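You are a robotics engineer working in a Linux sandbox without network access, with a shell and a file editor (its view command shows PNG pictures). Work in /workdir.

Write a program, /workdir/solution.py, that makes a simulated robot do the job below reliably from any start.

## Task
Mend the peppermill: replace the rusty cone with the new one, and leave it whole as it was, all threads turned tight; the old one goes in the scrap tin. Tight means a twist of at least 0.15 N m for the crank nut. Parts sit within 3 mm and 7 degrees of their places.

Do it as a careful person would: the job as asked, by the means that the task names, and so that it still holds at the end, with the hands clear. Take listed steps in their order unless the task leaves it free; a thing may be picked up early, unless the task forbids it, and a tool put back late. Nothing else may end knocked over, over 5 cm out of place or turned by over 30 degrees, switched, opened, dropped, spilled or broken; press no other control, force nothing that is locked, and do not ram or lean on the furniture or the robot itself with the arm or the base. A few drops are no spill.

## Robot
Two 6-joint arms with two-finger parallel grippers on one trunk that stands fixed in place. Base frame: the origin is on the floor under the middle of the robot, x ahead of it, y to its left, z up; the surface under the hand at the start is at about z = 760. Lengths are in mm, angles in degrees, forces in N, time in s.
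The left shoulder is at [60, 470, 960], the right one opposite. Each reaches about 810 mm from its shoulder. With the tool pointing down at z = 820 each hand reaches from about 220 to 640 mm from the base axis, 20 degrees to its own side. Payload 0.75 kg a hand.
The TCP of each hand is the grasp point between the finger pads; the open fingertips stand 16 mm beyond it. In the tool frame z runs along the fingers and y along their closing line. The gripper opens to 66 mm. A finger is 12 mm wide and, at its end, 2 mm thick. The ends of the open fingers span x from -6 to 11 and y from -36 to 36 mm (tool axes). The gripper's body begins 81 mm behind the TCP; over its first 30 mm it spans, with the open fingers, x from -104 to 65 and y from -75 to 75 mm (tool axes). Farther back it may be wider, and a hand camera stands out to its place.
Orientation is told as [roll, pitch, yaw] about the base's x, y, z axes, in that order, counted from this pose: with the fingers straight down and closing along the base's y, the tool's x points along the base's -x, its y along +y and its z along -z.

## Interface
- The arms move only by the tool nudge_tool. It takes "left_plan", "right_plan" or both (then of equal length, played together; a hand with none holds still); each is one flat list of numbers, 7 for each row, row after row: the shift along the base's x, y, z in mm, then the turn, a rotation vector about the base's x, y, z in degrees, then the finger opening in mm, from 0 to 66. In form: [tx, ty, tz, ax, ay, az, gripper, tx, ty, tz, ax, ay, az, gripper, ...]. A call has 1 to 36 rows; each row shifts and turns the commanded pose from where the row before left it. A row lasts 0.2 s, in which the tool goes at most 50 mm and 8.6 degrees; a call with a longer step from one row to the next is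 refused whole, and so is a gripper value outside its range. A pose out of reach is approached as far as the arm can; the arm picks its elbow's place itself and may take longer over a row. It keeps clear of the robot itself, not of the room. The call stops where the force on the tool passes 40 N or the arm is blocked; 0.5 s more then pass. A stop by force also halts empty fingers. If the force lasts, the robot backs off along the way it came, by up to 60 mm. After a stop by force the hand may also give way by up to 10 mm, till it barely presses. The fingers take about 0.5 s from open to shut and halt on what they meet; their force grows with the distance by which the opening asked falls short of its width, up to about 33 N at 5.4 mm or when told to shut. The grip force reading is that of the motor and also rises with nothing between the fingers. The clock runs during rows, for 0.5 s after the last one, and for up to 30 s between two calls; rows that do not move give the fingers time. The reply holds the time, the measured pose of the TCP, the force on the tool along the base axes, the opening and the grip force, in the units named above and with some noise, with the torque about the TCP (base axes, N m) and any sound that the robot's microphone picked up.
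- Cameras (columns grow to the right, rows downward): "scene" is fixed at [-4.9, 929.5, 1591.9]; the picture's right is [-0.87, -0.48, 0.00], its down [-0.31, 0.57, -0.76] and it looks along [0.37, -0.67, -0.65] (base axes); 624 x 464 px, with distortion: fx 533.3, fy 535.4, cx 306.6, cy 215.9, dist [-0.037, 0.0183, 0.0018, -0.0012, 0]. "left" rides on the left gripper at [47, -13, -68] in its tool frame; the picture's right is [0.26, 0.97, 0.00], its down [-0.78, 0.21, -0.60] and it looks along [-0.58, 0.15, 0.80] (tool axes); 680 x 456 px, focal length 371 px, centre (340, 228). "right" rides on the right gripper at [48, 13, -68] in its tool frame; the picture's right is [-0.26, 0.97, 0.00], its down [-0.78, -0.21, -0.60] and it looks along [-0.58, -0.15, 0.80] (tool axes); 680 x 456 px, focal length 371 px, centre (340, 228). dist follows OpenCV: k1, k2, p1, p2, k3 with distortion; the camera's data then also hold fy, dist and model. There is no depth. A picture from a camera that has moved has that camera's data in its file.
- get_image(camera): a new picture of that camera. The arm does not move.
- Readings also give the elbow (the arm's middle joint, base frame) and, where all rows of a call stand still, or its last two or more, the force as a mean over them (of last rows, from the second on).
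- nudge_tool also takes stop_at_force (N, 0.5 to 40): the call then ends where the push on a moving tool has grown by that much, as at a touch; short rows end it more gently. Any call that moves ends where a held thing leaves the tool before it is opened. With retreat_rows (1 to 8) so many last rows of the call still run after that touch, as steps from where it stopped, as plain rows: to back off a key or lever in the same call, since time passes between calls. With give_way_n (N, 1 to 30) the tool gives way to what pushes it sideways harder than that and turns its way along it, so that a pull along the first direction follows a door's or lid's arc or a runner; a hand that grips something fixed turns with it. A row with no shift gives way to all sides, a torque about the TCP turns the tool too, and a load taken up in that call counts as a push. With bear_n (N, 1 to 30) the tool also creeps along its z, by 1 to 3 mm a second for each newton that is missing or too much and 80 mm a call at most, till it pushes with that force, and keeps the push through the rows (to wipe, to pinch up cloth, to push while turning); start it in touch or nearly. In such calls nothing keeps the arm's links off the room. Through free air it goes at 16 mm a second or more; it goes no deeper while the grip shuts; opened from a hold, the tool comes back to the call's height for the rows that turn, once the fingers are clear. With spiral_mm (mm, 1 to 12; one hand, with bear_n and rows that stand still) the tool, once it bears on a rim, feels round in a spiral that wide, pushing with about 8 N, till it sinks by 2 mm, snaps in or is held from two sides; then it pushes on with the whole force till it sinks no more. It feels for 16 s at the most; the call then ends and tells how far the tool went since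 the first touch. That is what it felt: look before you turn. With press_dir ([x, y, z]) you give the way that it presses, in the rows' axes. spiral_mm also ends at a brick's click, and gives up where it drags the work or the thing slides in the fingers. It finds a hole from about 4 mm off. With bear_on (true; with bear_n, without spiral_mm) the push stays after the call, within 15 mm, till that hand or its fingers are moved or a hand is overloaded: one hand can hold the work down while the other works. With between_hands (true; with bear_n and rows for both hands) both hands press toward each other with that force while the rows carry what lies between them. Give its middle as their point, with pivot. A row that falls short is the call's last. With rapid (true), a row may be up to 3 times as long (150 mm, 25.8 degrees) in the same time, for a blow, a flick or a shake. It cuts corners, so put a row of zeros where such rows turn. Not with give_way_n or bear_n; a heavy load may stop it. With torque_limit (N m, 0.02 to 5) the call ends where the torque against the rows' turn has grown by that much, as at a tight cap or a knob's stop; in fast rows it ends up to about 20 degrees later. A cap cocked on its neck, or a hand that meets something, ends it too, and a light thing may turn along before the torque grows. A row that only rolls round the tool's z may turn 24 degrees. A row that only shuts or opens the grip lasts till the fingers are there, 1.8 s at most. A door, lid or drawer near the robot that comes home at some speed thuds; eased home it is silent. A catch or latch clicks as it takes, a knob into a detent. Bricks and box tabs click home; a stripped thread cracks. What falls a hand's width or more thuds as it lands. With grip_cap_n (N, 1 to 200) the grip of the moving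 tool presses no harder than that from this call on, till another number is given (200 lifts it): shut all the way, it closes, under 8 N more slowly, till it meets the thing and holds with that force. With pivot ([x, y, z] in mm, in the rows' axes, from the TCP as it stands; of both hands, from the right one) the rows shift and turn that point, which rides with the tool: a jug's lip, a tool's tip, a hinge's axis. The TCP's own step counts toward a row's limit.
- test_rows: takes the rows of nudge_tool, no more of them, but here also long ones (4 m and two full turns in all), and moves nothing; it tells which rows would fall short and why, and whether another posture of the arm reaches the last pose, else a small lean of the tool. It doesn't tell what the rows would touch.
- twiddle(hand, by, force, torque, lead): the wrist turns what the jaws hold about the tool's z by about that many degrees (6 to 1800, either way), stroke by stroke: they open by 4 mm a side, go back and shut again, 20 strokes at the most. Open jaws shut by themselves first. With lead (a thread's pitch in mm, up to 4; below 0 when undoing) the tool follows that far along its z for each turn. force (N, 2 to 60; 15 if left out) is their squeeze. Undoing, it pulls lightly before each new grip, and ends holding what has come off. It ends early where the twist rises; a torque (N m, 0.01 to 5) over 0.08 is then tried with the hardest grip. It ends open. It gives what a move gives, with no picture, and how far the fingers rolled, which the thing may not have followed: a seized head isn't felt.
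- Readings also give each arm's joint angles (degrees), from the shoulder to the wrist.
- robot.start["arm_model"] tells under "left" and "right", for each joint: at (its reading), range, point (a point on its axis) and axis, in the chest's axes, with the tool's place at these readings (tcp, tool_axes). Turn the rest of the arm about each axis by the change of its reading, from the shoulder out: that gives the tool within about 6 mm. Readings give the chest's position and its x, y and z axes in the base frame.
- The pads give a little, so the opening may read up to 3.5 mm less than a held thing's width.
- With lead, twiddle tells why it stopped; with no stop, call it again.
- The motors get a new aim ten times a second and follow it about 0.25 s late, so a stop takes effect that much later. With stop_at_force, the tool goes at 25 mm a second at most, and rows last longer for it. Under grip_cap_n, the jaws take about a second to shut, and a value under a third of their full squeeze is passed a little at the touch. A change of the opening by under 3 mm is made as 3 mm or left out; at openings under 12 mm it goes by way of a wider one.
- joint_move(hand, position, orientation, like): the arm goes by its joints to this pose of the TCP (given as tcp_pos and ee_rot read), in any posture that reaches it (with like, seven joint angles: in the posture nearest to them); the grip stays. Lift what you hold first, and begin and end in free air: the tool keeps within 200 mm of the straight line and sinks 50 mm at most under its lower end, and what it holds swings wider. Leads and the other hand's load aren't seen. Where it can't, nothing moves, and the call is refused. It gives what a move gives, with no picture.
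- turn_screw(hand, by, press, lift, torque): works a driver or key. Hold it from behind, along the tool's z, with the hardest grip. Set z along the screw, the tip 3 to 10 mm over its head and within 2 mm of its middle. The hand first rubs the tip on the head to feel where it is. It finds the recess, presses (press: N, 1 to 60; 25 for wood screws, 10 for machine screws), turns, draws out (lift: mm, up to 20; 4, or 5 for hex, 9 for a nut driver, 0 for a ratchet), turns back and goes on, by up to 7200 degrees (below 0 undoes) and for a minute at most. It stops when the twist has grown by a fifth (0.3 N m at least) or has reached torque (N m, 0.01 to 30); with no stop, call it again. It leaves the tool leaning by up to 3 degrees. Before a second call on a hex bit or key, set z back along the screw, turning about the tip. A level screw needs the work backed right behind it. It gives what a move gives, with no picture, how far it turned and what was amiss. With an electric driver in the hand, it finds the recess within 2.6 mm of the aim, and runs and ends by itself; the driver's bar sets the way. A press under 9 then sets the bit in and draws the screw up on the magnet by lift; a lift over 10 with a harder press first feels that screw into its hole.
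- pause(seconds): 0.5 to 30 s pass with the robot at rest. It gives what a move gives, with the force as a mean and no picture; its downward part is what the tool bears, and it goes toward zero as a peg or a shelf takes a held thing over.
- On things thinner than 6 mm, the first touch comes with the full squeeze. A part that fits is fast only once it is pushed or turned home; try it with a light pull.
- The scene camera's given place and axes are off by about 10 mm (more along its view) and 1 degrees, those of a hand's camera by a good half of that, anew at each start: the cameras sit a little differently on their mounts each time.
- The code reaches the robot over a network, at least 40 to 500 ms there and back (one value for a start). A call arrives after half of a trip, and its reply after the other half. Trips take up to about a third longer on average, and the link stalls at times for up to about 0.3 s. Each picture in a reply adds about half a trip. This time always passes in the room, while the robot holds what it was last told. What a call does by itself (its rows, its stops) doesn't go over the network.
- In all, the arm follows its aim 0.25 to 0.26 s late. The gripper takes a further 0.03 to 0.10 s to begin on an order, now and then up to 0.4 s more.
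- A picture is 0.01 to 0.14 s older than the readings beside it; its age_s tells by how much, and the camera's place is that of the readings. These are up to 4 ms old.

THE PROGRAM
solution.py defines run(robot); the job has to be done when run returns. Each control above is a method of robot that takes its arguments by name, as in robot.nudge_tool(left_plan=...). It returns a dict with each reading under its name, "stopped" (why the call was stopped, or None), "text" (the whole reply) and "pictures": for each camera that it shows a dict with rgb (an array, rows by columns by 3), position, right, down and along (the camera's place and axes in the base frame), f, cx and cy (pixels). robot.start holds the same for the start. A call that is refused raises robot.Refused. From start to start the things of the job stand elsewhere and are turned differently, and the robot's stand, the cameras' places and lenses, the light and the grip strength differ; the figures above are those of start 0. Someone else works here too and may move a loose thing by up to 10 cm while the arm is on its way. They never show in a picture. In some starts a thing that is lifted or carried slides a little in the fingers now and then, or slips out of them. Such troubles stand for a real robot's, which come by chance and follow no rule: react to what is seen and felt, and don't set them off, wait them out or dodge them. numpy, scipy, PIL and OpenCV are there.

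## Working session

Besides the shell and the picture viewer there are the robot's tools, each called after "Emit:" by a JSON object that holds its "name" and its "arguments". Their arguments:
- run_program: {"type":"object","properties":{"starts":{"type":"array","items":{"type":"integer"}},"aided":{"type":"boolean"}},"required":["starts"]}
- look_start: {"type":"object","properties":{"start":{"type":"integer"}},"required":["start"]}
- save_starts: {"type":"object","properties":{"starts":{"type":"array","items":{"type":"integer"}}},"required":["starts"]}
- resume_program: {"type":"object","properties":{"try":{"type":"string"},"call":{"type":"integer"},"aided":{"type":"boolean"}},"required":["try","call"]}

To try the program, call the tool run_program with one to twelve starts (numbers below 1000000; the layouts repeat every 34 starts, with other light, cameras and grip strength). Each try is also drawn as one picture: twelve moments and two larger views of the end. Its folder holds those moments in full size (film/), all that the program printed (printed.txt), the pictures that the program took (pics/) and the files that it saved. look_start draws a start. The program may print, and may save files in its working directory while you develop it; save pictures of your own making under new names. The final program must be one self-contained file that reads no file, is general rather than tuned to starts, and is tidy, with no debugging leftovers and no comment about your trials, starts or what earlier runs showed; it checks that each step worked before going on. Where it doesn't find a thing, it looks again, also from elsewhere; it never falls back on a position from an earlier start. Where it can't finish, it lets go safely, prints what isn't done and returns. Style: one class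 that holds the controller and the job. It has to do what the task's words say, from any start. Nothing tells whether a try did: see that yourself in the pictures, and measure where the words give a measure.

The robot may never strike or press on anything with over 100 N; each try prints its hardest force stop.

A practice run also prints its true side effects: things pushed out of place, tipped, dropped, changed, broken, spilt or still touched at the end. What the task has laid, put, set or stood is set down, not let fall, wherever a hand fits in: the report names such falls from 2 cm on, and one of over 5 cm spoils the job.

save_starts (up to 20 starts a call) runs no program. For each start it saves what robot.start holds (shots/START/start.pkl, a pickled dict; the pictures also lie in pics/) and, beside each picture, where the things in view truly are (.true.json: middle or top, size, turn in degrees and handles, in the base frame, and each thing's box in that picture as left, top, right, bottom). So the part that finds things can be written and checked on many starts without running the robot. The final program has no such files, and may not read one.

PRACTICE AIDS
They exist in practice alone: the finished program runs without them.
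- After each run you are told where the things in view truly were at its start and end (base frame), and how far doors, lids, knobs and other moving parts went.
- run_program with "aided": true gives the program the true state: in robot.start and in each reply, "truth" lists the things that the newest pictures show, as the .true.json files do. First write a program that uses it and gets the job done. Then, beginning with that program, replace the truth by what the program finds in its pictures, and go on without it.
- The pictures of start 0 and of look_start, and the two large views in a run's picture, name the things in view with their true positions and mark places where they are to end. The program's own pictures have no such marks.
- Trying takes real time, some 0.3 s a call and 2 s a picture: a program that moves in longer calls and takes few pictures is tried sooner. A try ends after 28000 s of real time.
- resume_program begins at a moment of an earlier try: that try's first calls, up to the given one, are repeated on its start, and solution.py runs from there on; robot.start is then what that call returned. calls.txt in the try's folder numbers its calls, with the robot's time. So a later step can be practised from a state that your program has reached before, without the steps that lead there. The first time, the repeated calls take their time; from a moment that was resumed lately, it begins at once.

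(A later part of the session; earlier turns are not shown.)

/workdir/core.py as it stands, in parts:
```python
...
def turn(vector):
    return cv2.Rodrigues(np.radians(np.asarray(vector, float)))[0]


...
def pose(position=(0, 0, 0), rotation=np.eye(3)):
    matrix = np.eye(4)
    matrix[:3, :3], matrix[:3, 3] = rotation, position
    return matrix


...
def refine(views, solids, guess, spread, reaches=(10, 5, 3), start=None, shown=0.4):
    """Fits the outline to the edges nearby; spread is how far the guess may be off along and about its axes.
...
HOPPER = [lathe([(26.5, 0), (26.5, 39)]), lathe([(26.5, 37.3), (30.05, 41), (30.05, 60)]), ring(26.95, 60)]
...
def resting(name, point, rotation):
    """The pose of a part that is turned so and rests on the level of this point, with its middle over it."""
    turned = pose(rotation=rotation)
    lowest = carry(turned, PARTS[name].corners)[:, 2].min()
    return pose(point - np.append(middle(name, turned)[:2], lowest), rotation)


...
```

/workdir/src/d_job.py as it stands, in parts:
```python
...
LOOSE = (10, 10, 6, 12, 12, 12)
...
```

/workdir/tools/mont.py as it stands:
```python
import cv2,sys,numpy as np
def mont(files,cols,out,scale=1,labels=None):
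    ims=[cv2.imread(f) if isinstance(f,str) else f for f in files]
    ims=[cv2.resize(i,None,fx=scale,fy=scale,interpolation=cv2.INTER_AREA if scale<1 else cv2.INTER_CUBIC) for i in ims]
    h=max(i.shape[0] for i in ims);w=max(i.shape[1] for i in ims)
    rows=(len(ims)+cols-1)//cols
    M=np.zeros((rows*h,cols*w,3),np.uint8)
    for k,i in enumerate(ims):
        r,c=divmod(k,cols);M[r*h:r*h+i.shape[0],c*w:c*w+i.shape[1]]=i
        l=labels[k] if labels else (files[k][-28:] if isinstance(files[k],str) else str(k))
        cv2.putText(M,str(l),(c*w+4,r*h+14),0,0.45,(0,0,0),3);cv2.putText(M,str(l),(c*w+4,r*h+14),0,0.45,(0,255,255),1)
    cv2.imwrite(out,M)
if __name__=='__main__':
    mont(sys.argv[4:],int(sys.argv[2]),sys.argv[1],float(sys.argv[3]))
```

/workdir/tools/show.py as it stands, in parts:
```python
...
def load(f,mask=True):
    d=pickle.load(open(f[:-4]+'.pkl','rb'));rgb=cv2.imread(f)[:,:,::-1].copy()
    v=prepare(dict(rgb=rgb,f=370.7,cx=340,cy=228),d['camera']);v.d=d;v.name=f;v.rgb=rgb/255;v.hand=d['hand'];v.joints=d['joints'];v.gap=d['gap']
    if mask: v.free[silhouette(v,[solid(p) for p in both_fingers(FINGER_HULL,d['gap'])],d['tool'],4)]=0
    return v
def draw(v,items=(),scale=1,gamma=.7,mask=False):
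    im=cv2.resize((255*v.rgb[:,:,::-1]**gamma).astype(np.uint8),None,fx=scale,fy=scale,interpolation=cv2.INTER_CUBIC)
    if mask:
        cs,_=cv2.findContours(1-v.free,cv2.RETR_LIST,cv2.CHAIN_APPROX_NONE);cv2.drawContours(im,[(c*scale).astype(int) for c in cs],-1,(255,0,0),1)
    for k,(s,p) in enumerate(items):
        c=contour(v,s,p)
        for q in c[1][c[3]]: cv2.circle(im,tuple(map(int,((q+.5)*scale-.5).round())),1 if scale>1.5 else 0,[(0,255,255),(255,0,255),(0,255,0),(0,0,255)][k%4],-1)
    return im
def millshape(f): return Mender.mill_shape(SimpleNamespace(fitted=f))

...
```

```bash
cd /workdir; sed -n 1,330p src/e_job.py
```

```text
    # Finding the parts

    def ground(self, point):
        """The point under this one on which a thing would rest."""
        point = np.array([*point[:2], self.table])
        for place, shape, height in ((self.board, BOARD, 10), (self.tin, TIN, 4)):
            if place is not None and distances(carry(inv(place), [point + (0, 0, 5)]), shape)[0] < 0:
                return point + (0, 0, height)
        return point

    def postures(self, name, point, step):
        """The ways in which a part may rest at a point."""
        return [resting(name, self.ground(point), turn([0, 0, yaw]) @ turn([tilt, 0, 0])) for tilt in PARTS[name].tilts
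                for yaw in (range(0, 360, step) if tilt % 180 or name == "crank" else (0,))]

    def rests(self, name, place):
        """Whether a part at this pose neither sinks into the table or the board nor floats over them."""
        board = [] if self.board is None else placed(BOARD[:1], self.board)
        return -5 < self.headroom(carry(place, PARTS[name].corners), board).min() < 14

    def candidates(self, views, name):
        """The poses at which a part seems to lie in these views, the likeliest first."""
        tin = [] if self.tin is None or name == "old cone" else placed(TIN, self.tin)
        shape, views = PARTS[name].shape, [self.aimed(view, self.known(spare=name) + tin) for view in views]
        seen, bare = self.tally(views, bare_table, 8)
        near = norm(CELLS - self.arms[views[0].hand].points[1, :2], axis=2) < 680
        odd = ndimage.binary_opening(seen & near & (bare < 0.5) & self.surface, iterations=2)
        points = self.cells(15)[::10, ::10][ndimage.maximum_filter(odd, 10)[::10, ::10]]
        shown = [covering(view, view.free > 0, points, 90) / norm(points - view.camera[:3, 3], axis=1) for view in views]
        fits = []
        for index, view in enumerate(views):
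            guesses = [guess for point in points[np.argmax(shown, axis=0) == index]
                       for guess in self.postures(name, point, 30)]
            fits += locate(view, shape, guesses, 36, LOOSE, 6) if guesses else []
        fits = [(score, *refine(views, shape, place, LOOSE)) for score, place in fits]
        places = []
        for _, _, place in sorted(fits, key=lambda fit: -fit[0] - fit[1]):
            point = middle(name, place)
            if (charted(self.surface & near, point) and self.rests(name, place)
                    and all(norm(point - middle(name, other)) > 35 for other in places)):
                places.append(place)
        return places[:3]

    def examine(self, hand, name, guess):
        """Looks closely, from two sides, at where a part is thought to be; gives the best fit with its score."""
        shape, point = PARTS[name].shape, middle(name, guess)
        views = [self.watch(hand, point, 125, swing, lean) for swing, lean in ((-30, 0), (30, 14))]
        fits = [refine(views, shape, guess, (3, 3, 2, 2, 2, 6))]
        if fits[0][0] < PARTS[name].sure + 0.14 or slant(guess) > 8:
            guesses = [guess] + self.postures(name, point, 20)
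            fits += [refine(views, shape, place, LOOSE) for view in views
                     for _, place in locate(view, shape, guesses, 45, LOOSE, 4)]
        score, place = max((fit for fit in fits if self.rests(name, fit[1])), key=SCORE, default=(0.0, guess))
        self.note("examine", name, score, place)
        return score, upright(place[:3, 3], bearing(place[:, 0])) if slant(place) < 8 else place

    def guesses(self, hand, name):
        """Where a part may be: where it last was, then round there or round the board, then anywhere on the table."""
        if name in self.places:
            yield self.places[name]
        near = self.places.pop(name, self.board if name == "new cone" else None)
        if near is not None:
            yield from self.candidates([self.watch(hand, near[:3, 3], 235, swing) for swing in (-60, 0, 55)], name)
        views = self.sweep(hand, self.setbacks)
        if hand == LEFT:
            self.spot_board(views)
        yield from self.candidates(views, name)

    def find(self, hand, name):
        """Examines guess after guess till a fit is beyond doubt, and takes the best.

        A fit counts less where the hand came for the part in vain."""
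        self.set_gap(hand, OPEN)
        fits, sure = [], PARTS[name].sure
        for guess in self.guesses(hand, name):
            score, place = self.examine(hand, name, guess)
            if score > 1.2 * sure:
                fits.append((score * 0.85 ** sum(norm(place[:3, 3] - point) < 15 for point in self.misses), place))
                if fits[-1][0] > 1.4 * sure:
                    break
        if not fits:
            raise Trouble(f"the {name} was not found")
        self.places[name] = max(fits, key=SCORE)[1]

    def find_tin(self):
        self.set_gap(RIGHT, OPEN)
        for attempt in range(3):
            if self.tin is not None:
                views = [self.watch(RIGHT, self.tin[:3, 3], 170, swing) for swing in (-25, 25)]
                score, tin = refine(views, TIN, self.tin, (6, 6, 2, 1, 1, 5))
                self.note("tin", "", score, tin)
                if score > SURE:
                    self.tin = tin
                    return
            self.spot_tin(self.sweep(RIGHT, attempt))
        raise Trouble("the tin was not found")

    def track_mill(self, view):
        """Follows the mill from where it was last seen."""
        arm, loose = self.arms[view.hand], [name for name in ("crank", "nut") if name in self.fitted]
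        covers = [body for name in loose for body in placed(PARTS[name].shape, self.part_on_mill(name))]
        covers += placed(PARTS[arm.held].shape, self.tool(view.hand) @ arm.grip) if arm.held else []
        view, shape = self.aimed(view, covers), self.mill_shape(without=loose)
        score, place = refine([view], shape, self.mill, (3, 3, 1.5, 0.4, 0.4, 2), shown=0.1 if arm.held else 0.3)
        if score < SURE:
            score, place = locate(view, shape, [self.mill @ upright((0, 0, 0), yaw) for yaw in (-15, 0, 15)], 70,
                                  (10, 10, 2, 0.4, 0.4, 8))[0]
        self.note("mill", "", score, place)
        if score < SURE - 0.06:
            raise Trouble("the mill is not where it was")
        self.mill = upright(carry(place, (0, 0, 165)) - (0, 0, 165), bearing(place[:, 0]))

    def find_mill(self):
        for attempt in range(3):
            try:
                return self.track_mill(self.watch(LEFT, carry(self.mill, (0, 0, 95)), 260))
            except Trouble:
                yaw = bearing(self.mill[:, 0])
                self.spot_mill(self.sweep(LEFT, attempt))
                self.mill = upright(self.mill[:3, 3], yaw + wrapped(bearing(self.mill[:, 0]) - yaw, 90))
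                self.home = self.mill[:3, 3]
        raise Trouble("the mill was not found")

    def sight_on_shaft(self, view, name, heights):
        """How far over its seat a part is on the shaft, trying these heights; None if it isn't seen there."""
        spread = (0.5, 0.5, 2, 2, 4, 5) if name == "crank" else (0.4, 0.4, 2, 1.5, 1.5, 1)
        seat = raised(self.mill, PARTS[name].seat)
        score, place = max((refine([view], PARTS[name].shape, raised(seat, height) @ droop, spread, (6, 3, 3))
                            for height in heights for droop in DROOPS[:3 if name == "crank" else 1]), key=SCORE)
        self.note("shaft", name, score, place)
        return place[2, 3] - seat[2, 3] if score > PARTS[name].sure else None

    def measure_grip(self, view):
        """Finds how the held part lies in the fingers; tells whether it was seen there."""
        arm, tool = self.arms[view.hand], self.tool(view.hand)
        shape, guess = PARTS[arm.held].shape, tool @ arm.grip
        score, place = refine([view], shape, guess, (1.5, 1.5, 2, 4, 4, 3))
        if score < PARTS[arm.held].sure + 0.14:
            pivots = [tool @ pose((0, 0, PINCH), turn([0, tilt, 0])) @ pose((0, 0, -PINCH)) @ arm.grip
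                      for tilt in range(-30, 31, 10)]
            score, place = max([(score, place)] + locate(view, shape, pivots, 30, (4, 4, 4, 8, 8, 8)), key=SCORE)
        self.note("grip", arm.held, score, place)
        if score > PARTS[arm.held].sure:
            arm.grip = inv(tool) @ place
        return score > PARTS[arm.held].sure

    # Handling the parts

    def seating(self, name, grip):
        """The hand's pose that puts a part on its seat, turned as it was if the arm allows; None if it can't."""
        part = PARTS[name]
        for yaw in (0,) if name == "crank" else sorted(range(-180, 180, 15), key=abs):
            target = self.mill @ upright((0, 0, part.seat), yaw) @ inv(grip)
            if all(self.reaches(LEFT, raised(target, height)) for height in (PIN_TOP + 10 - part.seat, 0)):
                return target
        return None

    def suits_mill(self, name, grasp):
        """Whether a part can be put on the shaft with this grasp."""
        return (slant(grasp) > 180 - SHAFT_LEAN and girth(name, grasp) == PARTS[name].holds[0][2]
                and self.seating(name, inv(grasp)) is not None)

    def grasps(self, hand, name, place, holds):
        """The poses of the hand, in the part's frame, that pinch it at these holds, the easiest first."""
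        standing, radial = slant(place) < 8, self.radial(hand, place[:3, 3])
        yaws = np.arange(0, 360, 15) + radial - bearing(place[:, 0]) * standing
        leans = (0, 4, 8, 12, 16, 22, 30, 38, 46) if standing else (0, 15, 30, 45, 60, 70, *range(90, 181, 15))

        def effort(grasp):
            target, lean = place @ grasp, 180 - slant(grasp)
            return (lean + 180 - slant(target) + abs(wrapped(bearing(target[:, 1]) - 90 - radial)) / 8
                    + 60 * abs(target[2, 1]) + (200 + lean) * (lean > PARTS[name].topple + WRIST_TILT + 3))

        grasps = [grasping(hold, yaw, lean * side) for hold in holds for lean in leans for side in (1, -1)
                  for yaw in ((0, 180) if name == "crank" and not hold[0] else yaws)]
        return sorted((grasp for grasp in grasps if slant(place @ grasp) > 120), key=effort)

    def choose_grasp(self, hand, name, place, anyhow=False):
        """The easiest pose for the hand in the part's frame, or None; unless any will do, one that suits the mill."""
        on_shaft, holds = name in self.fitted, PARTS[name].holds
        rise = PIN_TOP + 10 - (place[2, 3] - self.mill[2, 3]) if on_shaft else 35
        fitting = not (anyhow or on_shaft or name == "old cone" or slant(place) > 8)
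        grasps = self.grasps(hand, name, place, holds if anyhow or slant(place) > 60 else holds[:1])
        grasps = [grasp for grasp in grasps if not on_shaft or slant(grasp) > 180 - SHAFT_LEAN]
        for spare in ([], ["board", "tin"])[:1 + anyhow]:
            solids = self.obstacles([name] + ["mill"] * on_shaft + spare)
            for grasp in grasps:
                if (self.fits(hand, place @ grasp, opening(girth(name, grasp)), solids, rise)
                        and (not fitting or self.suits_mill(name, grasp))):
                    return grasp
        return None

    def spots(self, hand, name, tilt, room):
        """The poses on the bare table at which the hand can leave what it holds, so tilted and with this much room,
        the handiest first. The old cone goes between the arms."""
        arm, part = self.arms[hand], PARTS[name]
        grasp, solids, neighbours = inv(arm.grip), self.obstacles(), self.obstacles(spare=["board", "tin"])
        points = self.cells(0)[::4, ::4][self.room[::4, ::4] > 28]
        points = points[distances(points + (0, 0, 10), neighbours) > room + 12]
        effort = norm((points - self.tool(hand)[:3, 3])[:, :2], axis=1) - 2 * np.minimum(charted(self.room, points), 60)
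        if name == "old cone":
            effort += 10 * np.max([norm(points[:, :2] - each.points[1, :2], axis=1) for each in self.arms.values()], 0)
        else:
            effort += 3 * np.maximum(130 - points[:, 1], 0)
        axis = np.cross(grasp[:3, 2], (0, 0, -1))
        tilted = turn(axis / (norm(axis) + 1e-9) * tilt)
        for point in points[np.argsort(effort)][:300]:
            for swing in (0, 45, -45, 90, -90, 135, -135, 180):
                yaw = self.radial(hand, point) + swing - (bearing(grasp[:, 1]) - 90)
                place = resting(name, point, turn([0, 0, yaw]) @ tilted)
                corners = carry(place, part.corners[::3])
                if (charted(self.room, corners).min() > 14 and distances(corners, solids).min() > 10
                        and distances(corners, neighbours).min() > room
                        and self.fits(hand, raised(place @ grasp, 4), opening(arm.width), solids)):
                    yield place
                    if tilt <= part.topple:
                        break

    def choose_spot(self, hand, name):
        """Where to leave the held part: upright if the grip allows it, else so that the next grip is a better one."""
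        part, lean, fallback = PARTS[name], 180 - slant(self.arms[hand].grip), None
        tilts = [np.clip(lean - WRIST_TILT, 0, part.topple)] if lean < part.topple + WRIST_TILT + 7 else []
        tilts += [tilt for tilt in part.tilts if tilt > part.topple and abs(tilt - lean) < WRIST_TILT + 13] + [lean]
        for tilt, room in product(tilts, (55, 35)):
            for place in islice(self.spots(hand, name, tilt, room), 24):
                if tilt <= part.topple and name != "old cone":
                    return place
                again = self.choose_grasp(RIGHT if tilt <= part.topple else hand, name, place)
                if again is not None and 180 - slant(again) < max(part.topple + WRIST_TILT + 3, lean - 25):
                    return place
                fallback = place if fallback is None else fallback
        if fallback is None:
            raise Trouble(f"there is no room for the {name}")
        return fallback

    def pick(self, hand, name):
        """Takes a part from the table or off the shaft."""
        arm, part, on_shaft = self.arms[hand], PARTS[name], name in self.fitted
        self.handled = name
        if not on_shaft:
            self.find(hand, name)
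        place = self.part_on_mill(name) if on_shaft else self.places[name]
        grasp = self.choose_grasp(hand, name, place)
        grasp = self.choose_grasp(hand, name, place, anyhow=True) if grasp is None else grasp
        if grasp is None:
            self.in_the_way = min(set(self.places) - {name}, default=None,
                                  key=lambda other: norm((self.places[other] - place)[:2, 3]))
            raise Trouble(f"the hand cannot get at the {name}")
        self.set_gap(hand, opening(girth(name, grasp)))
        self.travel(hand, raised(place @ grasp, 35))
        view = self.look(hand)
        if on_shaft:
            self.track_mill(view)
            place = self.part_on_mill(name)
        else:
            score, place = refine([view], part.shape, place, (2, 2, 0.7, 0.5, 0.5, 2))
            self.note("hover", name, score, place)
            if score < part.sure:
                self.misses.append(place[:3, 3])
                raise Trouble(f"the {name} is not where it was")
        target = place @ grasp
        self.move(hand, raised(target, 20))
        self.settle(hand, raised(target, 20), 1.5, 4)
        if self.lower(hand, target, (8, 0)) is not None:
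            raise Trouble(f"the fingers met something on their way to the {name}")
        self.settle(hand, target, 0.9, 1.6)
        if not self.pinch(hand, girth(name, grasp)):
            raise Trouble(f"the fingers missed the {name}")
        self.note("closed", name, 0, target)
        arm.held, arm.grip = name, inv(self.tool(hand)) @ place
        self.places.pop(name, None)
        if on_shaft:
            self.draw_off(name, target)
        else:
            self.move(hand, raised(target, 18))
        self.check_hold(hand)
        self.measure_grip(self.look(hand))

    def draw_off(self, name, target):
        """Lifts the held part off the shaft, having seen that the mill stays behind."""
        height, level = self.fitted.pop(name), self.mill[2, 3]
        self.move(LEFT, raised(target, 7), stride=4, touching=True)
        mill, view = self.mill, self.look(LEFT)
        self.track_mill(view)
        if self.mill[2, 3] > level + 3:
            self.move(LEFT, target, stride=3, touching=True)
            self.release(LEFT)
            self.mill, self.fitted[name] = mill, min(height, THREAD - 2)
            raise Trouble(f"the {name} is still fast on the shaft")
        self.move(LEFT, raised(target, PIN_TOP + 10 - PARTS[name].seat - height))

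    def check_hold(self, hand):
        if not self.holds(hand):
            raise Trouble(f"the {self.arms[hand].held} has slipped out of the fingers")

    def set_down(self, hand, place):
        """Stands the held part at a pose and takes the hand away; one that isn't seen in the hand is felt down."""
        arm = self.arms[hand]
        name = arm.held
        self.travel(hand, raised(place, 25) @ inv(arm.grip))
        self.check_hold(hand)
        target, seen = place @ inv(arm.grip), self.measure_grip(self.look(hand))
        if seen and slant(inv(place) @ target @ arm.grip) < 15:
            target = place @ inv(arm.grip)
        else:
            place = resting(name, self.ground(place[:3, 3]), (target @ arm.grip)[:3, :3])
            target = place @ inv(arm.grip)
        self.settle(hand, raised(target, 18), 2.5, 4)
        stuck = self.lower(hand, target, (5, -1) if seen else range(12, -13, -4))
        self.note("down", name, stuck or 0, target)
        if seen and stuck is not None and stuck > 7:
            self.room[norm(CELLS - place[:2, 3], axis=2) < 25] = 0
            raise Trouble(f"something is in the way of the {name}")
        self.release(hand)
        rights = slant(place) < PARTS[name].topple + 2
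        self.places[name] = upright(self.ground(place[:3, 3]), bearing(place[:, 0])) if rights else place
        self.move(hand, raised(target, 30))

    def park(self, hand):
        self.set_down(hand, self.choose_spot(hand, self.arms[hand].held))

    def stand_aside(self, name):
        self.pick(LEFT, name)
        self.park(LEFT)

    def slip_on(self, name):
        """Lets the held part down the shaft on to its seat; where it is held up, it is tried a little to the side."""
        arm, part = self.arms[LEFT], PARTS[name]
        rest, height = THREAD * (name == "nut"), PIN_TOP + 6 - part.seat
```

```bash
cd /workdir; sed -n 330,640p src/e_job.py; cat tools/show.py
```

```text
        rest, height = THREAD * (name == "nut"), PIN_TOP + 6 - part.seat
        target = self.seating(name, arm.grip)
        if target is None:
            raise Trouble(f"the {name} lies askew in the fingers")
        self.travel(LEFT, raised(target, height + 6))
        for offset in FEELERS:
            self.check_hold(LEFT)
            view = self.look(LEFT)
            seen = self.measure_grip(view)
            self.track_mill(view)
            target = self.seating(name, arm.grip)
            if target is None or not seen:
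                raise Trouble(f"the {name} lies askew in the fingers")
            target = pose(offset) @ target
            self.settle(LEFT, raised(target, height), 0.5, 2.5)
            self.note("aimed", name, 0, raised(target, height))
            stops = [step - part.seat - 5 for step in part.steps if rest + 5 < step - part.seat < height + 3]
            stuck = self.lower(LEFT, target, stops + [rest - 1.5])
            self.note("lowered", name, stuck or 0, target)
            if stuck is None or stuck < rest + 4.5:
                self.release(LEFT)
                self.fitted[name] = rest
                self.move(LEFT, raised(target, rest + 35))
                return
            height = stuck + 3
            self.move(LEFT, raised(target, height), touching=True)
        raise Trouble(f"the {name} does not go down the shaft")

    def inspect(self, name):
        """Looks whether a part is on the shaft, and how far over its seat."""
        self.fitted.pop(name, None)
        view = self.watch(LEFT, carry(self.mill, (0, 0, PARTS[name].seat + 10)), 240,
                          (0, 35, -35)[self.setbacks % 3], 10)
        heights = np.arange(0, PIN_TOP + 2 - PARTS[name].seat, 4)
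        height = self.sight_on_shaft(view, name, heights)
        if height is not None:
            self.fitted[name] = height
        self.track_mill(view)
        if height is not None:
            height = self.sight_on_shaft(view, name, [height])
            self.fitted[name] = height if height is None or height > 3.5 or name == "nut" else 0.0
        if self.fitted.get(name) is None:
            self.fitted.pop(name, None)
        return self.fitted.get(name)

    # The nut

    def over_nut(self, roll):
        """The hand's pose for turning the nut, as upright as the arm's reach allows, with the last joint at roll.

        It is a little toward the mill's first place, so that stroke after stroke does not walk the mill away."""
        drift = (self.mill[:3, 3] - self.home) * (1, 1, 0)
        place = pose(-drift * min(0.25, 2 / (norm(drift) + 1e-9))) @ self.part_on_mill("nut")
        yaw = self.radial(LEFT, place[:3, 3])
        for lean in range(12):
            target = pointing(carry(place, (0, 0, 12)), yaw, lean) @ pose((0, 0, -PINCH))
            if norm(self.outreach(LEFT, target)) < STRETCH + 4:
                break
        return shifted(target, np.array([0, 0, 0, 0, 0, roll - self.joints_for(LEFT, target)[5]]))

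    def grip_nut(self, roll):
        """Takes the nut, clear of the crank, with the last joint at roll, having looked at how high it stands."""
        self.move(LEFT, self.over_nut(roll), stride=20)
        view = self.look(LEFT)
        self.track_mill(view)
        height = self.sight_on_shaft(view, "nut", [self.fitted["nut"]])
        if height is None:
            raise Trouble("the nut is not seen on the shaft")
        self.fitted["nut"] = max(height, 0)
        for _ in range(3):
            self.settle(LEFT, self.over_nut(roll), 0.6, 1.6)
            gripped = self.pinch(LEFT, NUT_WIDTH)
            self.note("nut", "", height, self.over_nut(roll))
            if gripped and -3 < (self.tool(LEFT) - self.over_nut(roll))[2, 3] < 4:
                return
            self.release(LEFT)
        raise Trouble("the fingers missed the nut")

    def bear_down(self):
        """Presses the mill on to the table by its nut, so that it does not turn along.

        The shoulder and the elbow alone do that, for the wrist would also push sideways."""
        arm = self.arms[LEFT]
        sag = self.slack(LEFT, arm.joints)[0]
        self.send(LEFT, [kinematics(arm, arm.joints + sag - 1.5 * (sag - arm.bias) * (0, 1, 1, 0, 0, 0))[0]] * 2)

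    def approach_nut(self):
        self.handled = "nut"
        self.set_gap(LEFT, opening(NUT_WIDTH))
        self.travel(LEFT, raised(self.over_nut(0), 30))
        self.track_mill(self.look(LEFT))
        self.move(LEFT, raised(self.over_nut(0), 22))
        self.settle(LEFT, raised(self.over_nut(0), 22), 1.5, 4)
        if self.lower(LEFT, self.over_nut(0), (8, 0)) is not None:
            raise Trouble("the fingers met something on their way to the nut")

    def leave_nut(self):
        self.move(LEFT, self.over_nut(0), stride=20)
        self.move(LEFT, raised(self.over_nut(0), 30))

    def unscrew(self):
        """Breaks the nut loose by two short turns, and runs it up the thread till it is free."""
        self.approach_nut()
        for angle in (-25, -40) if self.fitted["nut"] < 1 else ():
            self.grip_nut(self.arms[LEFT].joints[5])
            self.bear_down()
            self.roll(LEFT, angle)
            self.note("moments", "", 0, [self.reply["left_moment"][2]])
            self.release(LEFT)
        turned = self.fitted["nut"] / PITCH * 360
        while turned < (THREAD / PITCH + 1.2) * 360:
            self.grip_nut(STROKE / 2)
            self.roll(LEFT, -STROKE, PITCH * STROKE / 360)
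            self.release(LEFT)
            turned += STROKE
            self.fitted["nut"] = min(self.fitted["nut"] + PITCH * STROKE / 360, THREAD)
        if self.fitted["nut"] < THREAD - 1.5:
            raise Trouble("the nut does not come up the thread")
        self.fitted["nut"] = THREAD
        self.leave_nut()
        self.face_crank([self.watch(LEFT, carry(self.mill, (0, 0, 165)), 270)])

    def twist(self, angle):
        """Turns the nut on by a step, and gives the moment against that."""
        self.roll(LEFT, angle, -PITCH * angle / 360)
        return self.reply["left_moment"][2]

    def screw(self):
        """Screws the nut down, in small steps toward the end, till it resists; then tightens it."""
        self.approach_nut()
        moments, start = [], self.fitted["nut"]
        for stroke in range(14):
            self.grip_nut(-STROKE / 2)
            if stroke == 5 and self.fitted["nut"] > max(start - 1.5, THREAD / 2):
                self.release(LEFT)
                self.leave_nut()
                self.put_on("nut")
                raise Trouble("the nut does not catch the thread")
            steps, seated = 6 if self.fitted["nut"] > 2.6 else 18, False
            for _ in range(steps):
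                moments.append(self.twist(STROKE / steps))
                seated = moments[-1] > min(np.median(moments), IDLE) + 0.1
                if seated:
                    break
            self.note("moments", "", 0, moments[-steps:])
            self.release(LEFT)
            if not seated:
                self.fitted["nut"] = max(self.fitted["nut"] - PITCH * STROKE / 360, 0)
            elif any(self.tighten(min(np.median(moments), IDLE)) > TIGHT for _ in range(2)):
                self.tight = self.fitted["nut"] < 2.5
                self.leave_nut()
                if self.tight:
                    return
                break
        raise Trouble("the nut does not come tight on its seat")

    def tighten(self, idle):
        """Takes the seated nut by its flats and turns it on; gives the twist that it bore."""
        self.grip_nut(wrapped(self.arms[LEFT].joints[5], FACET) - FACET)
        start = self.tool(LEFT)[:3, 3]
        self.bear_down()
        moments = [self.twist(4) - idle for _ in range(3)]
        while len(moments) < 12 and norm(self.tool(LEFT)[:3, 3] - start) < 3.5 and np.mean(moments[-3:]) < FIRM:
            moments.append(self.twist(4) - idle)
        self.note("moments", "", norm(self.tool(LEFT)[:3, 3] - start), moments)
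        self.release(LEFT)
        return np.mean(sorted(moments)[-3:])

    # The job

    def scrap(self):
        """The right hand stands the old cone in the tin; the left hand first brings it within that hand's reach."""
        name = self.handled = "old cone"
        if name not in self.places or self.choose_grasp(RIGHT, name, self.places[name]) is None:
            self.find(self.finder(), name)
            if self.choose_grasp(RIGHT, name, self.places[name], anyhow=True) is None:
                self.scrapped = self.in_tin(self.places[name])
                if not self.scrapped:
                    self.stand_aside(name)
                return
        self.find_tin()
        self.pick(RIGHT, name)
        self.set_down(RIGHT, self.spot_in_tin())
        self.find(RIGHT, name)
        self.find_tin()
        self.scrapped = self.in_tin(self.places[name])

    def finder(self):
        """The hand that looks for the old cone: the nearer one, or each in turn when it is lost."""
        place = self.places.get("old cone")
        return (LEFT, RIGHT)[self.setbacks % 2 if place is None else int(place[1, 3] < 0)]

    def in_tin(self, place):
        return self.tin is not None and (np.abs(carry(inv(self.tin), middle("old cone", place))) < (45, 35, 35)).all()

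    def spot_in_tin(self):
        grasp, solids = inv(self.arms[RIGHT].grip), self.obstacles(spare=["tin"])
        radial = self.radial(RIGHT, self.tin[:3, 3])
        point = self.ground(self.tin[:3, 3])
        for tilt in (0, 8, 16, 30):
            for swing in (0, 45, -45, 90, -90, 180):
                rotation = turn(heading(radial - 90) * tilt) @ turn([0, 0, radial + swing + 90 - bearing(grasp[:, 1])])
                place = resting("old cone", point, rotation)
                if self.fits(RIGHT, place @ grasp, opening(self.arms[RIGHT].width), solids):
                    return place
        raise Trouble("the hand cannot reach into the tin")

    def take_apart(self):
        top = max(self.fitted, key=["old cone", *STACK].index)
        if top == "nut" and self.fitted["nut"] < THREAD:
            self.unscrew()
        else:
            self.stand_aside(top)

    def seated(self, name):
        return self.fitted.get(name, np.inf) <= (THREAD + 3 if name == "nut" else 0)

    def put_on(self, name):
        """Fits a part; one that can't be taken in a way that suits the mill is first stood up in the open."""
        self.pick(LEFT, name)
        if not self.suits_mill(name, inv(self.arms[LEFT].grip)):
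            return self.park(LEFT)
        self.slip_on(name)
        if self.inspect(name) is None:
            self.places[name] = self.part_on_mill(name)
        if not self.seated(name):
            raise Trouble(f"the {name} is not on its seat")

    def next_step(self):
        """What has to be done next, or None."""
        if "old cone" in self.fitted:
            if "new cone" not in self.places:
                return lambda: self.find(LEFT, "new cone")
            if slant(self.places["new cone"]) > 8:
                return lambda: self.stand_aside("new cone")
            return self.take_apart
        if not self.scrapped:
            return self.scrap
        for name in STACK:
            if not self.seated(name):
                return lambda: self.put_on(name)
        return None if self.tight else self.screw

    def empty_hand(self, hand):
        """Stands aside what the hand still holds and lifts it clear; notes where a part that slipped out was lost."""
        arm = self.arms[hand]
        if arm.held and not self.holds(hand):
            self.places[arm.held], arm.held = upright(self.ground(self.tool(hand)[:3, 3])), None
        if arm.held:
            self.park(hand)
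        elif arm.gap == 0:
            self.release(hand)
        self.move(hand, raised(self.tool(hand), np.clip(self.table + 250 - self.tool(hand)[2, 3], 0, 60)))
        self.set_gap(hand, OPEN)

    def recover(self):
        """Empties the hand and looks at the mill again, where the part last handled may be; makes room if need be."""
        self.empty_hand(self.busy)
        self.find_mill()
        name, other, self.in_the_way = self.handled, self.in_the_way, None
        if name and norm((self.places.get(name, self.mill) - self.mill)[:2, 3]) < 40 and not (
                name == "new cone" and "old cone" in self.fitted):
            if self.inspect(name) is not None:
                self.places.pop(name, None)
        if other and other != "old cone":
            self.stand_aside(other)

    def withdraw(self):
        """Lets go of everything and takes the hands away."""
        for _ in range(3):
            try:
                self.empty_hand(self.busy)
                return self.travel(self.busy, ASIDE[self.busy])
            except Trouble as trouble:
                print(f"While withdrawing: {trouble}.")

    def undone(self):
        missing = [f"the {name} is not in its place" for name in STACK if not self.seated(name)]
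        return (["the old cone is not in the tin"] * (not self.scrapped) + missing
                + ["the nut is not tightened"] * (not self.tight))

    def mend(self):
        """Works step by step; after a setback it takes stock and goes on from there."""
        step = self.survey
        for _ in range(4 * PATIENCE):
            try:
                step()
                step = self.next_step()
            except Trouble as trouble:
                self.note("trouble", str(trouble), 0, None)
                print(f"Setback: {trouble}.")
                self.setbacks += 1
                step = self.recover if self.ready else self.survey
            if step is None or self.setbacks > PATIENCE:
                break
        self.withdraw()
        print("Not done: " + "; ".join(self.undone()) + "." if self.undone() else "The peppermill is mended.")

    def note(self, *a):
        pass


def run(robot):
    Mender(robot).mend()
import sys,pickle,glob; sys.path[:0]=['/workdir','/workdir/tools']
from core import *
from mont import mont
np.set_printoptions(suppress=True,precision=2,linewidth=160)
def load(f,mask=True):
    d=pickle.load(open(f[:-4]+'.pkl','rb'));rgb=cv2.imread(f)[:,:,::-1].copy()
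    v=prepare(dict(rgb=rgb,f=370.7,cx=340,cy=228),d['camera']);v.d=d;v.name=f;v.rgb=rgb/255;v.hand=d['hand'];v.joints=d['joints'];v.gap=d['gap']
    if mask: v.free[silhouette(v,[solid(p) for p in both_fingers(FINGER_HULL,d['gap'])],d['tool'],4)]=0
    return v
def draw(v,items=(),scale=1,gamma=.7,mask=False):
    im=cv2.resize((255*v.rgb[:,:,::-1]**gamma).astype(np.uint8),None,fx=scale,fy=scale,interpolation=cv2.INTER_CUBIC)
    if mask:
        cs,_=cv2.findContours(1-v.free,cv2.RETR_LIST,cv2.CHAIN_APPROX_NONE);cv2.drawContours(im,[(c*scale).astype(int) for c in cs],-1,(255,0,0),1)
    for k,(s,p) in enumerate(items):
        c=contour(v,s,p)
        for q in c[1][c[3]]: cv2.circle(im,tuple(map(int,((q+.5)*scale-.5).round())),1 if scale>1.5 else 0,[(0,255,255),(255,0,255),(0,255,0),(0,0,255)][k%4],-1)
    return im
def millshape(f): return Mender.mill_shape(SimpleNamespace(fitted=f))

def state(f):
    import __main__
    d,n,T=pickle.load(open(f,'rb'));m=Mender(SimpleNamespace(start=pickle.load(open('/workdir/shots/1/start.pkl','rb'))));fresh=m.arms;m.__dict__.update(d);m.T=T
    for h in fresh:m.arms[h]=SimpleNamespace(**{**vars(fresh[h]),**vars(m.arms[h])})
    return m
def reaim(m,v):
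    A=m.arms[v.d['hand']];tool=pose(A.shift)@kinematics(A,v.d['joints']+A.offsets)[0];v.camera=tool@A.mount;v.free[:]=1
    v.free[silhouette(v,[solid(p) for p in both_fingers(FINGER_HULL,v.d['gap'])],tool,4)]=0;return v
```

```bash
cd /workdir; cat tools/mont.py; grep -v "^  #\|aimed\|lowered\|moments\|closed" runs/037_start28/log.txt | sed -n '1,400p' | cut -c1-130 | tail -70 | head -50; ls runs/037_start28/v38*.png runs/037_start28/v39*.png
```

```text
import cv2,sys,numpy as np
def mont(files,cols,out,scale=1,labels=None):
    ims=[cv2.imread(f) if isinstance(f,str) else f for f in files]
    ims=[cv2.resize(i,None,fx=scale,fy=scale,interpolation=cv2.INTER_AREA if scale<1 else cv2.INTER_CUBIC) for i in ims]
    h=max(i.shape[0] for i in ims);w=max(i.shape[1] for i in ims)
    rows=(len(ims)+cols-1)//cols
    M=np.zeros((rows*h,cols*w,3),np.uint8)
    for k,i in enumerate(ims):
        r,c=divmod(k,cols);M[r*h:r*h+i.shape[0],c*w:c*w+i.shape[1]]=i
        l=labels[k] if labels else (files[k][-28:] if isinstance(files[k],str) else str(k))
        cv2.putText(M,str(l),(c*w+4,r*h+14),0,0.45,(0,0,0),3);cv2.putText(M,str(l),(c*w+4,r*h+14),0,0.45,(0,255,255),1)
    cv2.imwrite(out,M)
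if __name__=='__main__':
    mont(sys.argv[4:],int(sys.argv[2]),sys.argv[1],float(sys.argv[3]))
== saved 682 {} 17:05:12
#693 examine new cone 0.24 [361.2 296.2 777.6] yaw -154 tilt 104
#697 examine new cone 0.15 [307.6 393.6 798.2] yaw 108 tilt 120
#701 examine new cone 0.14 [397.5 284.  769.5] yaw 128 tilt 42
#713 examine new cone 0.20 [360.3 283.4 774.3] yaw -157 tilt 96
#717 examine new cone 0.24 [361.7 296.3 777.2] yaw -154 tilt 106
#717 TROUBLE the new cone was not found
== saved 717  17:06:27
#721 mill  0.47 [-0.9  0.6  0.6 -0.   0.   0.2]
#723 shaft new cone 0.09 [  0.1   0.3 101.9  -1.6   1.   -0.1]
#723 mill  0.51 [ 0.3 -0.1 -0.4  0.2  0.   0.1]
== saved 723 {} 17:06:34
#734 examine new cone 0.23 [362.2 296.2 775.4] yaw -147 tilt 106
#738 examine new cone 0.15 [334.4 389.6 776.5] yaw -169 tilt 101
#742 examine new cone 0.15 [379.7 277.4 772.1] yaw -66 tilt 91
#754 examine new cone 0.13 [689.8 599.8 794.8] yaw -0 tilt 107
#758 examine new cone 0.18 [341.1 318.1 783.3] yaw 26 tilt 123
#758 TROUBLE the new cone was not found
== saved 758  17:07:46
#762 mill  0.48 [-0.5  0.6  0.6  0.   0.  -0.2]
#764 shaft new cone 0.10 [ 0.  -0.  91.3 -0.  -0.3 -0. ]
#764 mill  0.46 [ 0.6 -0.9 -1.2 -0.3 -0.  -0.1]
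== saved 764 {} 17:07:54
#775 examine new cone 0.16 [336.7 389.9 774.4] yaw -173 tilt 101
#779 examine new cone 0.24 [361.9 296.3 776.5] yaw -155 tilt 106
#783 examine new cone 0.15 [379.5 278.  774.9] yaw -66 tilt 90
#795 examine new cone 0.16 [333.5 389.4 777.4] yaw -167 tilt 101
#799 examine new cone 0.18 [339.5 317.7 782.3] yaw 43 tilt 117
#803 examine new cone 0.12 [633.  556.5 790.2] yaw -2 tilt 105
#803 TROUBLE the new cone was not found
== saved 803  17:09:24
#807 mill  0.49 [-0.2 -0.1  0.3  0.   0.1  0.1]
#809 shaft new cone 0.05 [ 0.   0.   8.1  0.4  0.  -0. ]
#809 mill  0.49 [-0.5 -0.8  0.1 -0.1  0.2 -0.2]
== saved 809 {} 17:09:33
#820 examine new cone 0.17 [333.8 389.4 777.1] yaw -171 tilt 101
#824 examine new cone 0.23 [362.4 295.7 774.5] yaw -154 tilt 106
#828 examine new cone 0.14 [379.8 277.1 771.7] yaw -65 tilt 91
#840 examine new cone 0.15 [380.1 277.7 773.3] yaw -66 tilt 89
#844 examine new cone 0.15 [315.4 402.7 786.4] yaw 76 tilt 122
#848 examine new cone 0.21 [347.  312.7 774.2] yaw -155 tilt 99
#848 TROUBLE the new cone was not found
== saved 848  17:11:15
#852 mill  0.48 [-0.5  0.9  0.3  0.   0.   0.2]
#854 shaft new cone 0.06 [ 0.1  0.1 89.2 -0.7  0.9  0. ]
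#854 mill  0.50 [ 0.3  0.1 -0.2  0.2 -0.   0.1]
== saved 854 {} 17:11:26
#865 examine new cone 0.17 [333.9 389.4 777.1] yaw -172 tilt 101
#869 examine new cone 0.21 [359.5 296.5 780.8] yaw -150 tilt 106
d, commands + commands[-1:] * 2)
runs/037_start28/v380.png
runs/037_start28/v382.png
runs/037_start28/v384.png
runs/037_start28/v386.png
runs/037_start28/v388.png
runs/037_start28/v390.png
runs/037_start28/v392.png
runs/037_start28/v394.png
runs/037_start28/v396.png
runs/037_start28/v398.png
```

```bash
cd /workdir; python3 tools/mont.py v/a.png 2 1 runs/037_start28/v736.png runs/037_start28/v738.png runs/037_start28/v732.png runs/037_start28/v734.png; ls runs/037_start28/v73*.png
```

```text
runs/037_start28/v730.png
runs/037_start28/v732.png
runs/037_start28/v734.png
runs/037_start28/v736.png
runs/037_start28/v738.png
```

View /workdir/v/a.png

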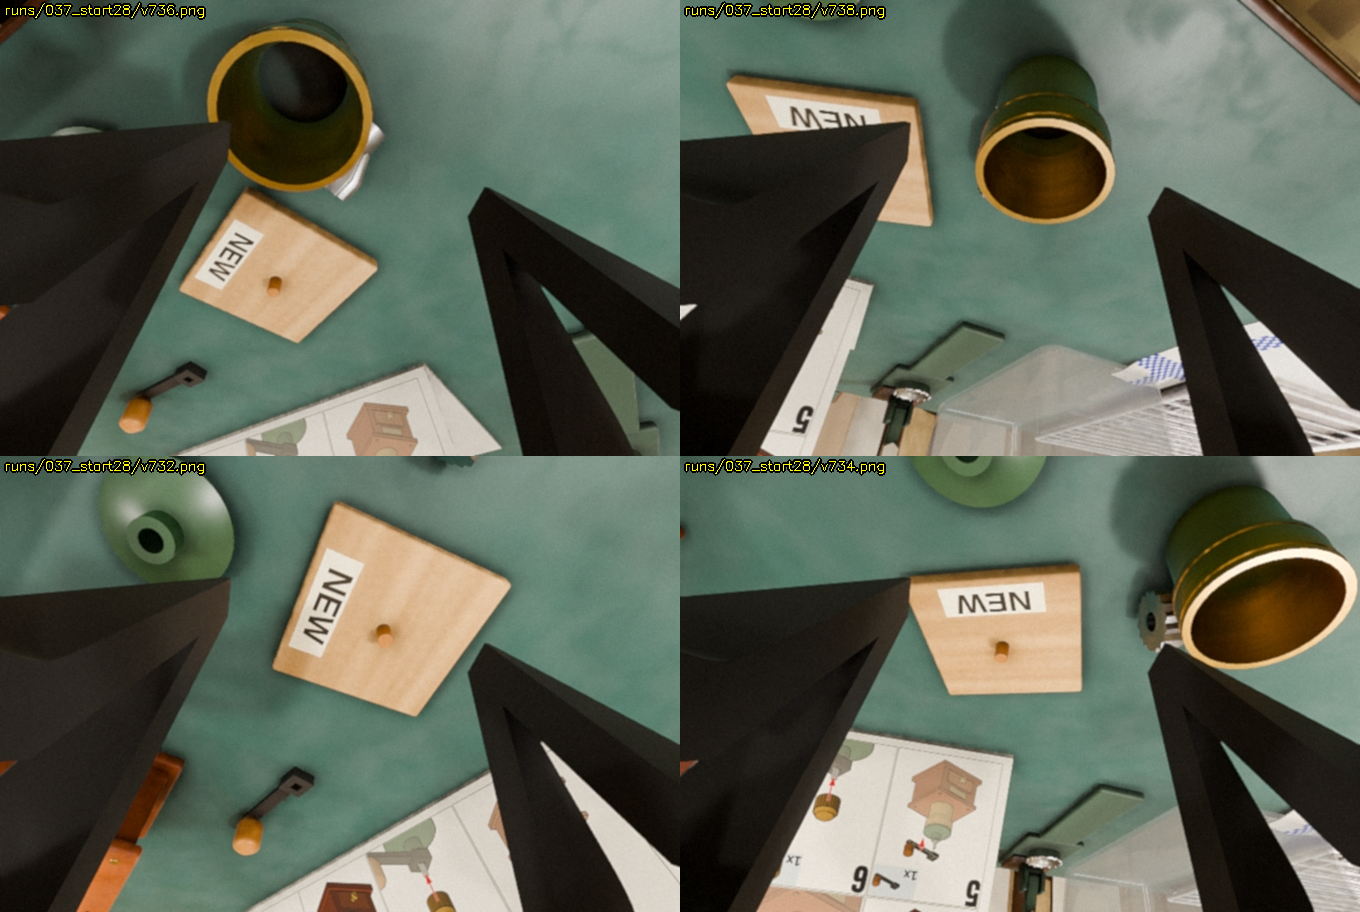

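```bash
cd /workdir; grep -v "aimed\|lowered\|moments\|closed\|saved" runs/037_start29/log.txt | cut -c1-150 | awk '/INJECTED DROP hopper/{c++} c>=1' | head -90
```

```text
#532 INJECTED DROP hopper at [-82.7 173.9  15.5]
#535 TROUBLE injected drop
#537 grip hopper 0.69 [ -2.8   1.2 -15.9  -0.7  -0.    1.1]
#541 down hopper 0.00 err [ 1.6 -1.5  1.1 -0.4 -0.6 -0.1] F [2.7, -0.8, 2.4] gap 58.4
#548 mill  0.45 [ 0.   0.1  0.2 -0.1  0.1 -0. ]
#553 examine hopper 0.60 [359.  256.8 757.8] yaw -8 tilt 0
#556 hover hopper 0.71 [358.6 257.4 757.5] yaw -8 tilt 0
#569 grip hopper 0.60 [-1.4  0.   0.3 -0.   0.1 -0.7]
#571 grip hopper 0.56 [-0.1 -0.1 -0.  -0.1  0.  -0.7]
#571 mill  0.10 [ 38.2  -2.   -0.8  -0.   -0.1 -10.4]
#571 TROUBLE the mill is not where it was
#573 grip hopper 0.58 [-0.1  0.1  0.1  0.   0.1 -0.5]
#576 down hopper 0.00 err [ 1.7 -2.1  0.2 -0.3 -0.4  0.2] F [-0.5, 0.0, 13.8] gap 58.4
#583 mill  0.45 [-0.4 -0.3  0.3 -0.1  0.  -0. ]
#588 examine hopper 0.60 [357.9 257.5 757.9] yaw -10 tilt 0
#591 hover hopper 0.73 [357.6 257.8 757.6] yaw -10 tilt 0
#600 grip hopper 0.63 [ 0.1  0.1  0.2 -0.1 -0.2 -0.6]
#602 grip hopper 0.58 [-0. -0. -0. -0. -0.  0.]
#602 mill  0.12 [ 37.6   1.8   2.    0.   -0.2 -10.7]
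#602 TROUBLE the mill is not where it was
#603 INJECTED DROP hopper at [-24.8  51.6 215.8]
  #604 nudge_tool ['heard: thud']
#606 TROUBLE injected drop
#612 mill  0.44 [ 0.5 -0.3 -0.2 -0.  -0.  -0.1]
#617 examine hopper 0.22 [412.1  95.3 815.5] yaw -176 tilt 107
#627 examine hopper 0.21 [413.2 391.6 788.7] yaw -2 tilt 96
#639 examine hopper 0.32 [394.9 375.3 800.7] yaw 178 tilt 90
#643 examine hopper 0.31 [220.7 123.9 784. ] yaw -174 tilt 85
#647 examine hopper 0.09 [205.8 139.9 790.2] yaw 97 tilt 91
#647 TROUBLE the hopper was not found
#651 mill  0.44 [-0.6  0.3  0.  -0.1  0.   0.1]
#653 shaft hopper 0.06 [ 0.   0.  28.6  0.4  0.5 -0. ]
#653 mill  0.41 [ 0.7 -0.9 -0.6  0.1  0.2 -0.2]
#666 examine hopper 0.33 [220.6 123.9 784.3] yaw -174 tilt 85
#670 examine hopper 0.27 [424.3 374.  794.1] yaw -93 tilt 98
#674 examine hopper 0.21 [413.3 392.8 789.3] yaw -3 tilt 93
#674 TROUBLE the hopper was not found
#678 mill  0.44 [-1.2  0.7  0.4 -0.   0.   0.1]
#680 shaft hopper 0.07 [ 0.   0.1 40.7 -1.2 -0.5 -0. ]
#680 mill  0.43 [ 1.3 -0.5 -0.4 -0.  -0.3  0.2]
#693 examine hopper 0.25 [383.7 393.9 803.8] yaw -3 tilt 92
#697 examine hopper 0.25 [403.4 377.3 808.4] yaw 177 tilt 93
#701 examine hopper 0.36 [220.6 124.  784.3] yaw -174 tilt 85
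#701 TROUBLE the hopper was not found
#705 mill  0.45 [-0.7  0.1  0.6 -0.1  0.1 -0.2]
#707 shaft hopper 0.05 [-0.   0.1 10.8 -0.4  0.1 -0. ]
#707 mill  0.43 [ 0.9 -0.7 -0.7 -0.2  0.1  0. ]
#720 examine hopper 0.30 [394.4 375.3 808.6] yaw 177 tilt 90
#724 examine hopper 0.31 [220.8 123.9 784.3] yaw -174 tilt 85
#728 examine hopper 0.11 [234.9 174.1 780.5] yaw -1 tilt 80
#728 TROUBLE the hopper was not found
#732 mill  0.44 [-0.9 -0.   0.5 -0.   0.   0.1]
#734 shaft hopper 0.06 [ 0.1 -0.1  9.2  0.2 -0.1  0. ]
#734 mill  0.40 [ 0.1 -0.3 -0.4  0.   0.2 -0.2]
#747 examine hopper 0.37 [220.8 123.7 784.2] yaw -174 tilt 85
#751 examine hopper 0.25 [391.2 393.9 791.5] yaw -3 tilt 93
#755 examine hopper 0.08 [209.5 140.5 792.4] yaw 101 tilt 84
#758 hover hopper 0.62 [221.8 125.  783.7] yaw -174 tilt 85
  #759 nudge_tool ["left hand out of reach, approached as far as the arm can: row 1 (row 1: the arm would meet the robot's body; short by 7.0 mm and 1
#760 TROUBLE a pose was out of reach
#764 mill  0.44 [-1.3  0.1  0.4 -0.   0.1  0.2]
#769 examine hopper 0.36 [220.6 123.9 784.1] yaw -173 tilt 85
#779 examine hopper 0.37 [220.8 123.7 784.1] yaw -174 tilt 85
#783 examine hopper 0.36 [506.4 279.6 783.5] yaw 85 tilt 76
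#795 examine hopper 0.28 [384.5 393.7 804.6] yaw -3 tilt 92
#799 examine hopper 0.26 [399.  378.  809.3] yaw 177 tilt 93
#803 examine hopper 0.37 [220.8 123.8 784.1] yaw -174 tilt 85
#806 hover hopper 0.57 [221.8 125.  783.7] yaw -173 tilt 85
  #807 nudge_tool ["left hand out of reach, approached as far as the arm can: row 1 (row 1: the arm would meet the robot's body; short by 6.0 mm and 0
#808 TROUBLE a pose was out of reach
#812 mill  0.44 [-0.1  0.1  0.   0.   0.1 -0.1]
#817 examine hopper 0.35 [220.7 123.5 784.4] yaw -174 tilt 85
#827 examine hopper 0.36 [220.7 123.6 784. ] yaw -174 tilt 85
#831 examine hopper 0.12 [554.9 288.  789.9] yaw -49 tilt 77
#835 examine hopper 0.40 [220.8 123.7 784.2] yaw -173 tilt 85
#847 examine hopper 0.28 [411.2 374.8 803.8] yaw 177 tilt 90
#851 examine hopper 0.37 [220.5 123.9 784.2] yaw -174 tilt 85
#855 examine hopper 0.10 [205.4 138.9 788.3] yaw 97 tilt 90
  #857 nudge_tool ["left hand out of reach, approached as far as the arm can: row 21 (row 21: the arm would meet the robot's body; short by 7.0 mm and
#858 TROUBLE a pose was out of reach
#862 mill  0.44 [-0.4 -0.3  0.3 -0.1  0.   0. ]
#867 examine hopper 0.38 [220.8 123.5 784.1] yaw -173 tilt 85
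d, commands + commands[-1:] * 2)
    ~~~~~~~~~^^^^^^^^^^^^^^^^^^^^^^^^^^^^^^^^^^^^
  File "solution.py", line 631, in send
    self.take_reply(self.robot.nudge_tool(**{hand + "_plan": sum(rows[first:first + 36], [])}, **options))
                    ~~~~~~~~~~~~~~~~~~~~~^^^^^^^^^^^^^^^^^^^^^^^^^^^^^^^^^^^^^^^^^^^^^^^^^^^^^^^^^^^^^^^^
  File "solution.py", line 1651, in f
    r = getattr(s.r, k)(**a); s.n += 1; s.tr(r)
```

```bash
cd /workdir; cat > /tmp/x.py <<'E'
import sys; sys.path.insert(0,'/workdir/tools')
from show import *
ims=[]
for n in (641,643,571,758):
    v=load('runs/037_start29/v%03d.png'%n)
    items=[(HOPPER,resting('hopper',np.array([0,0,758.]),np.eye(3)))]
    if n==571: items=[(millshape(v.d['fitted']),v.d['mill']),(HOPPER,v.d['tool']@v.d['grip'])]
    else:
        g=pose((220.7,123.9,784.1),turn([0,0,-174])@turn([85,0,0]))
        s,p=refine([v],HOPPER,g,LOOSE); print(n,s); items=[(HOPPER,p)]
    ims.append(draw(v,items))
mont(ims,2,'v/a.png')
E
python3 /tmp/x.py; grep -A1 "#759 \|#857 " runs/037_start29/log.txt | head -5 | cut -c1-400
```

```text
641 0.49590408001332575
643 0.2751707774769528
758 0.6182944066693735
  #759 nudge_tool ["left hand out of reach, approached as far as the arm can: row 1 (row 1: the arm would meet the robot's body; short by 7.0 mm and 1.0 degrees)"]
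#760 TROUBLE a pose was out of reach
--
  #857 nudge_tool ["left hand out of reach, approached as far as the arm can: row 21 (row 21: the arm would meet the robot's body; short by 7.0 mm and 0.0 degrees)"]
#858 TROUBLE a pose was out of reach
```

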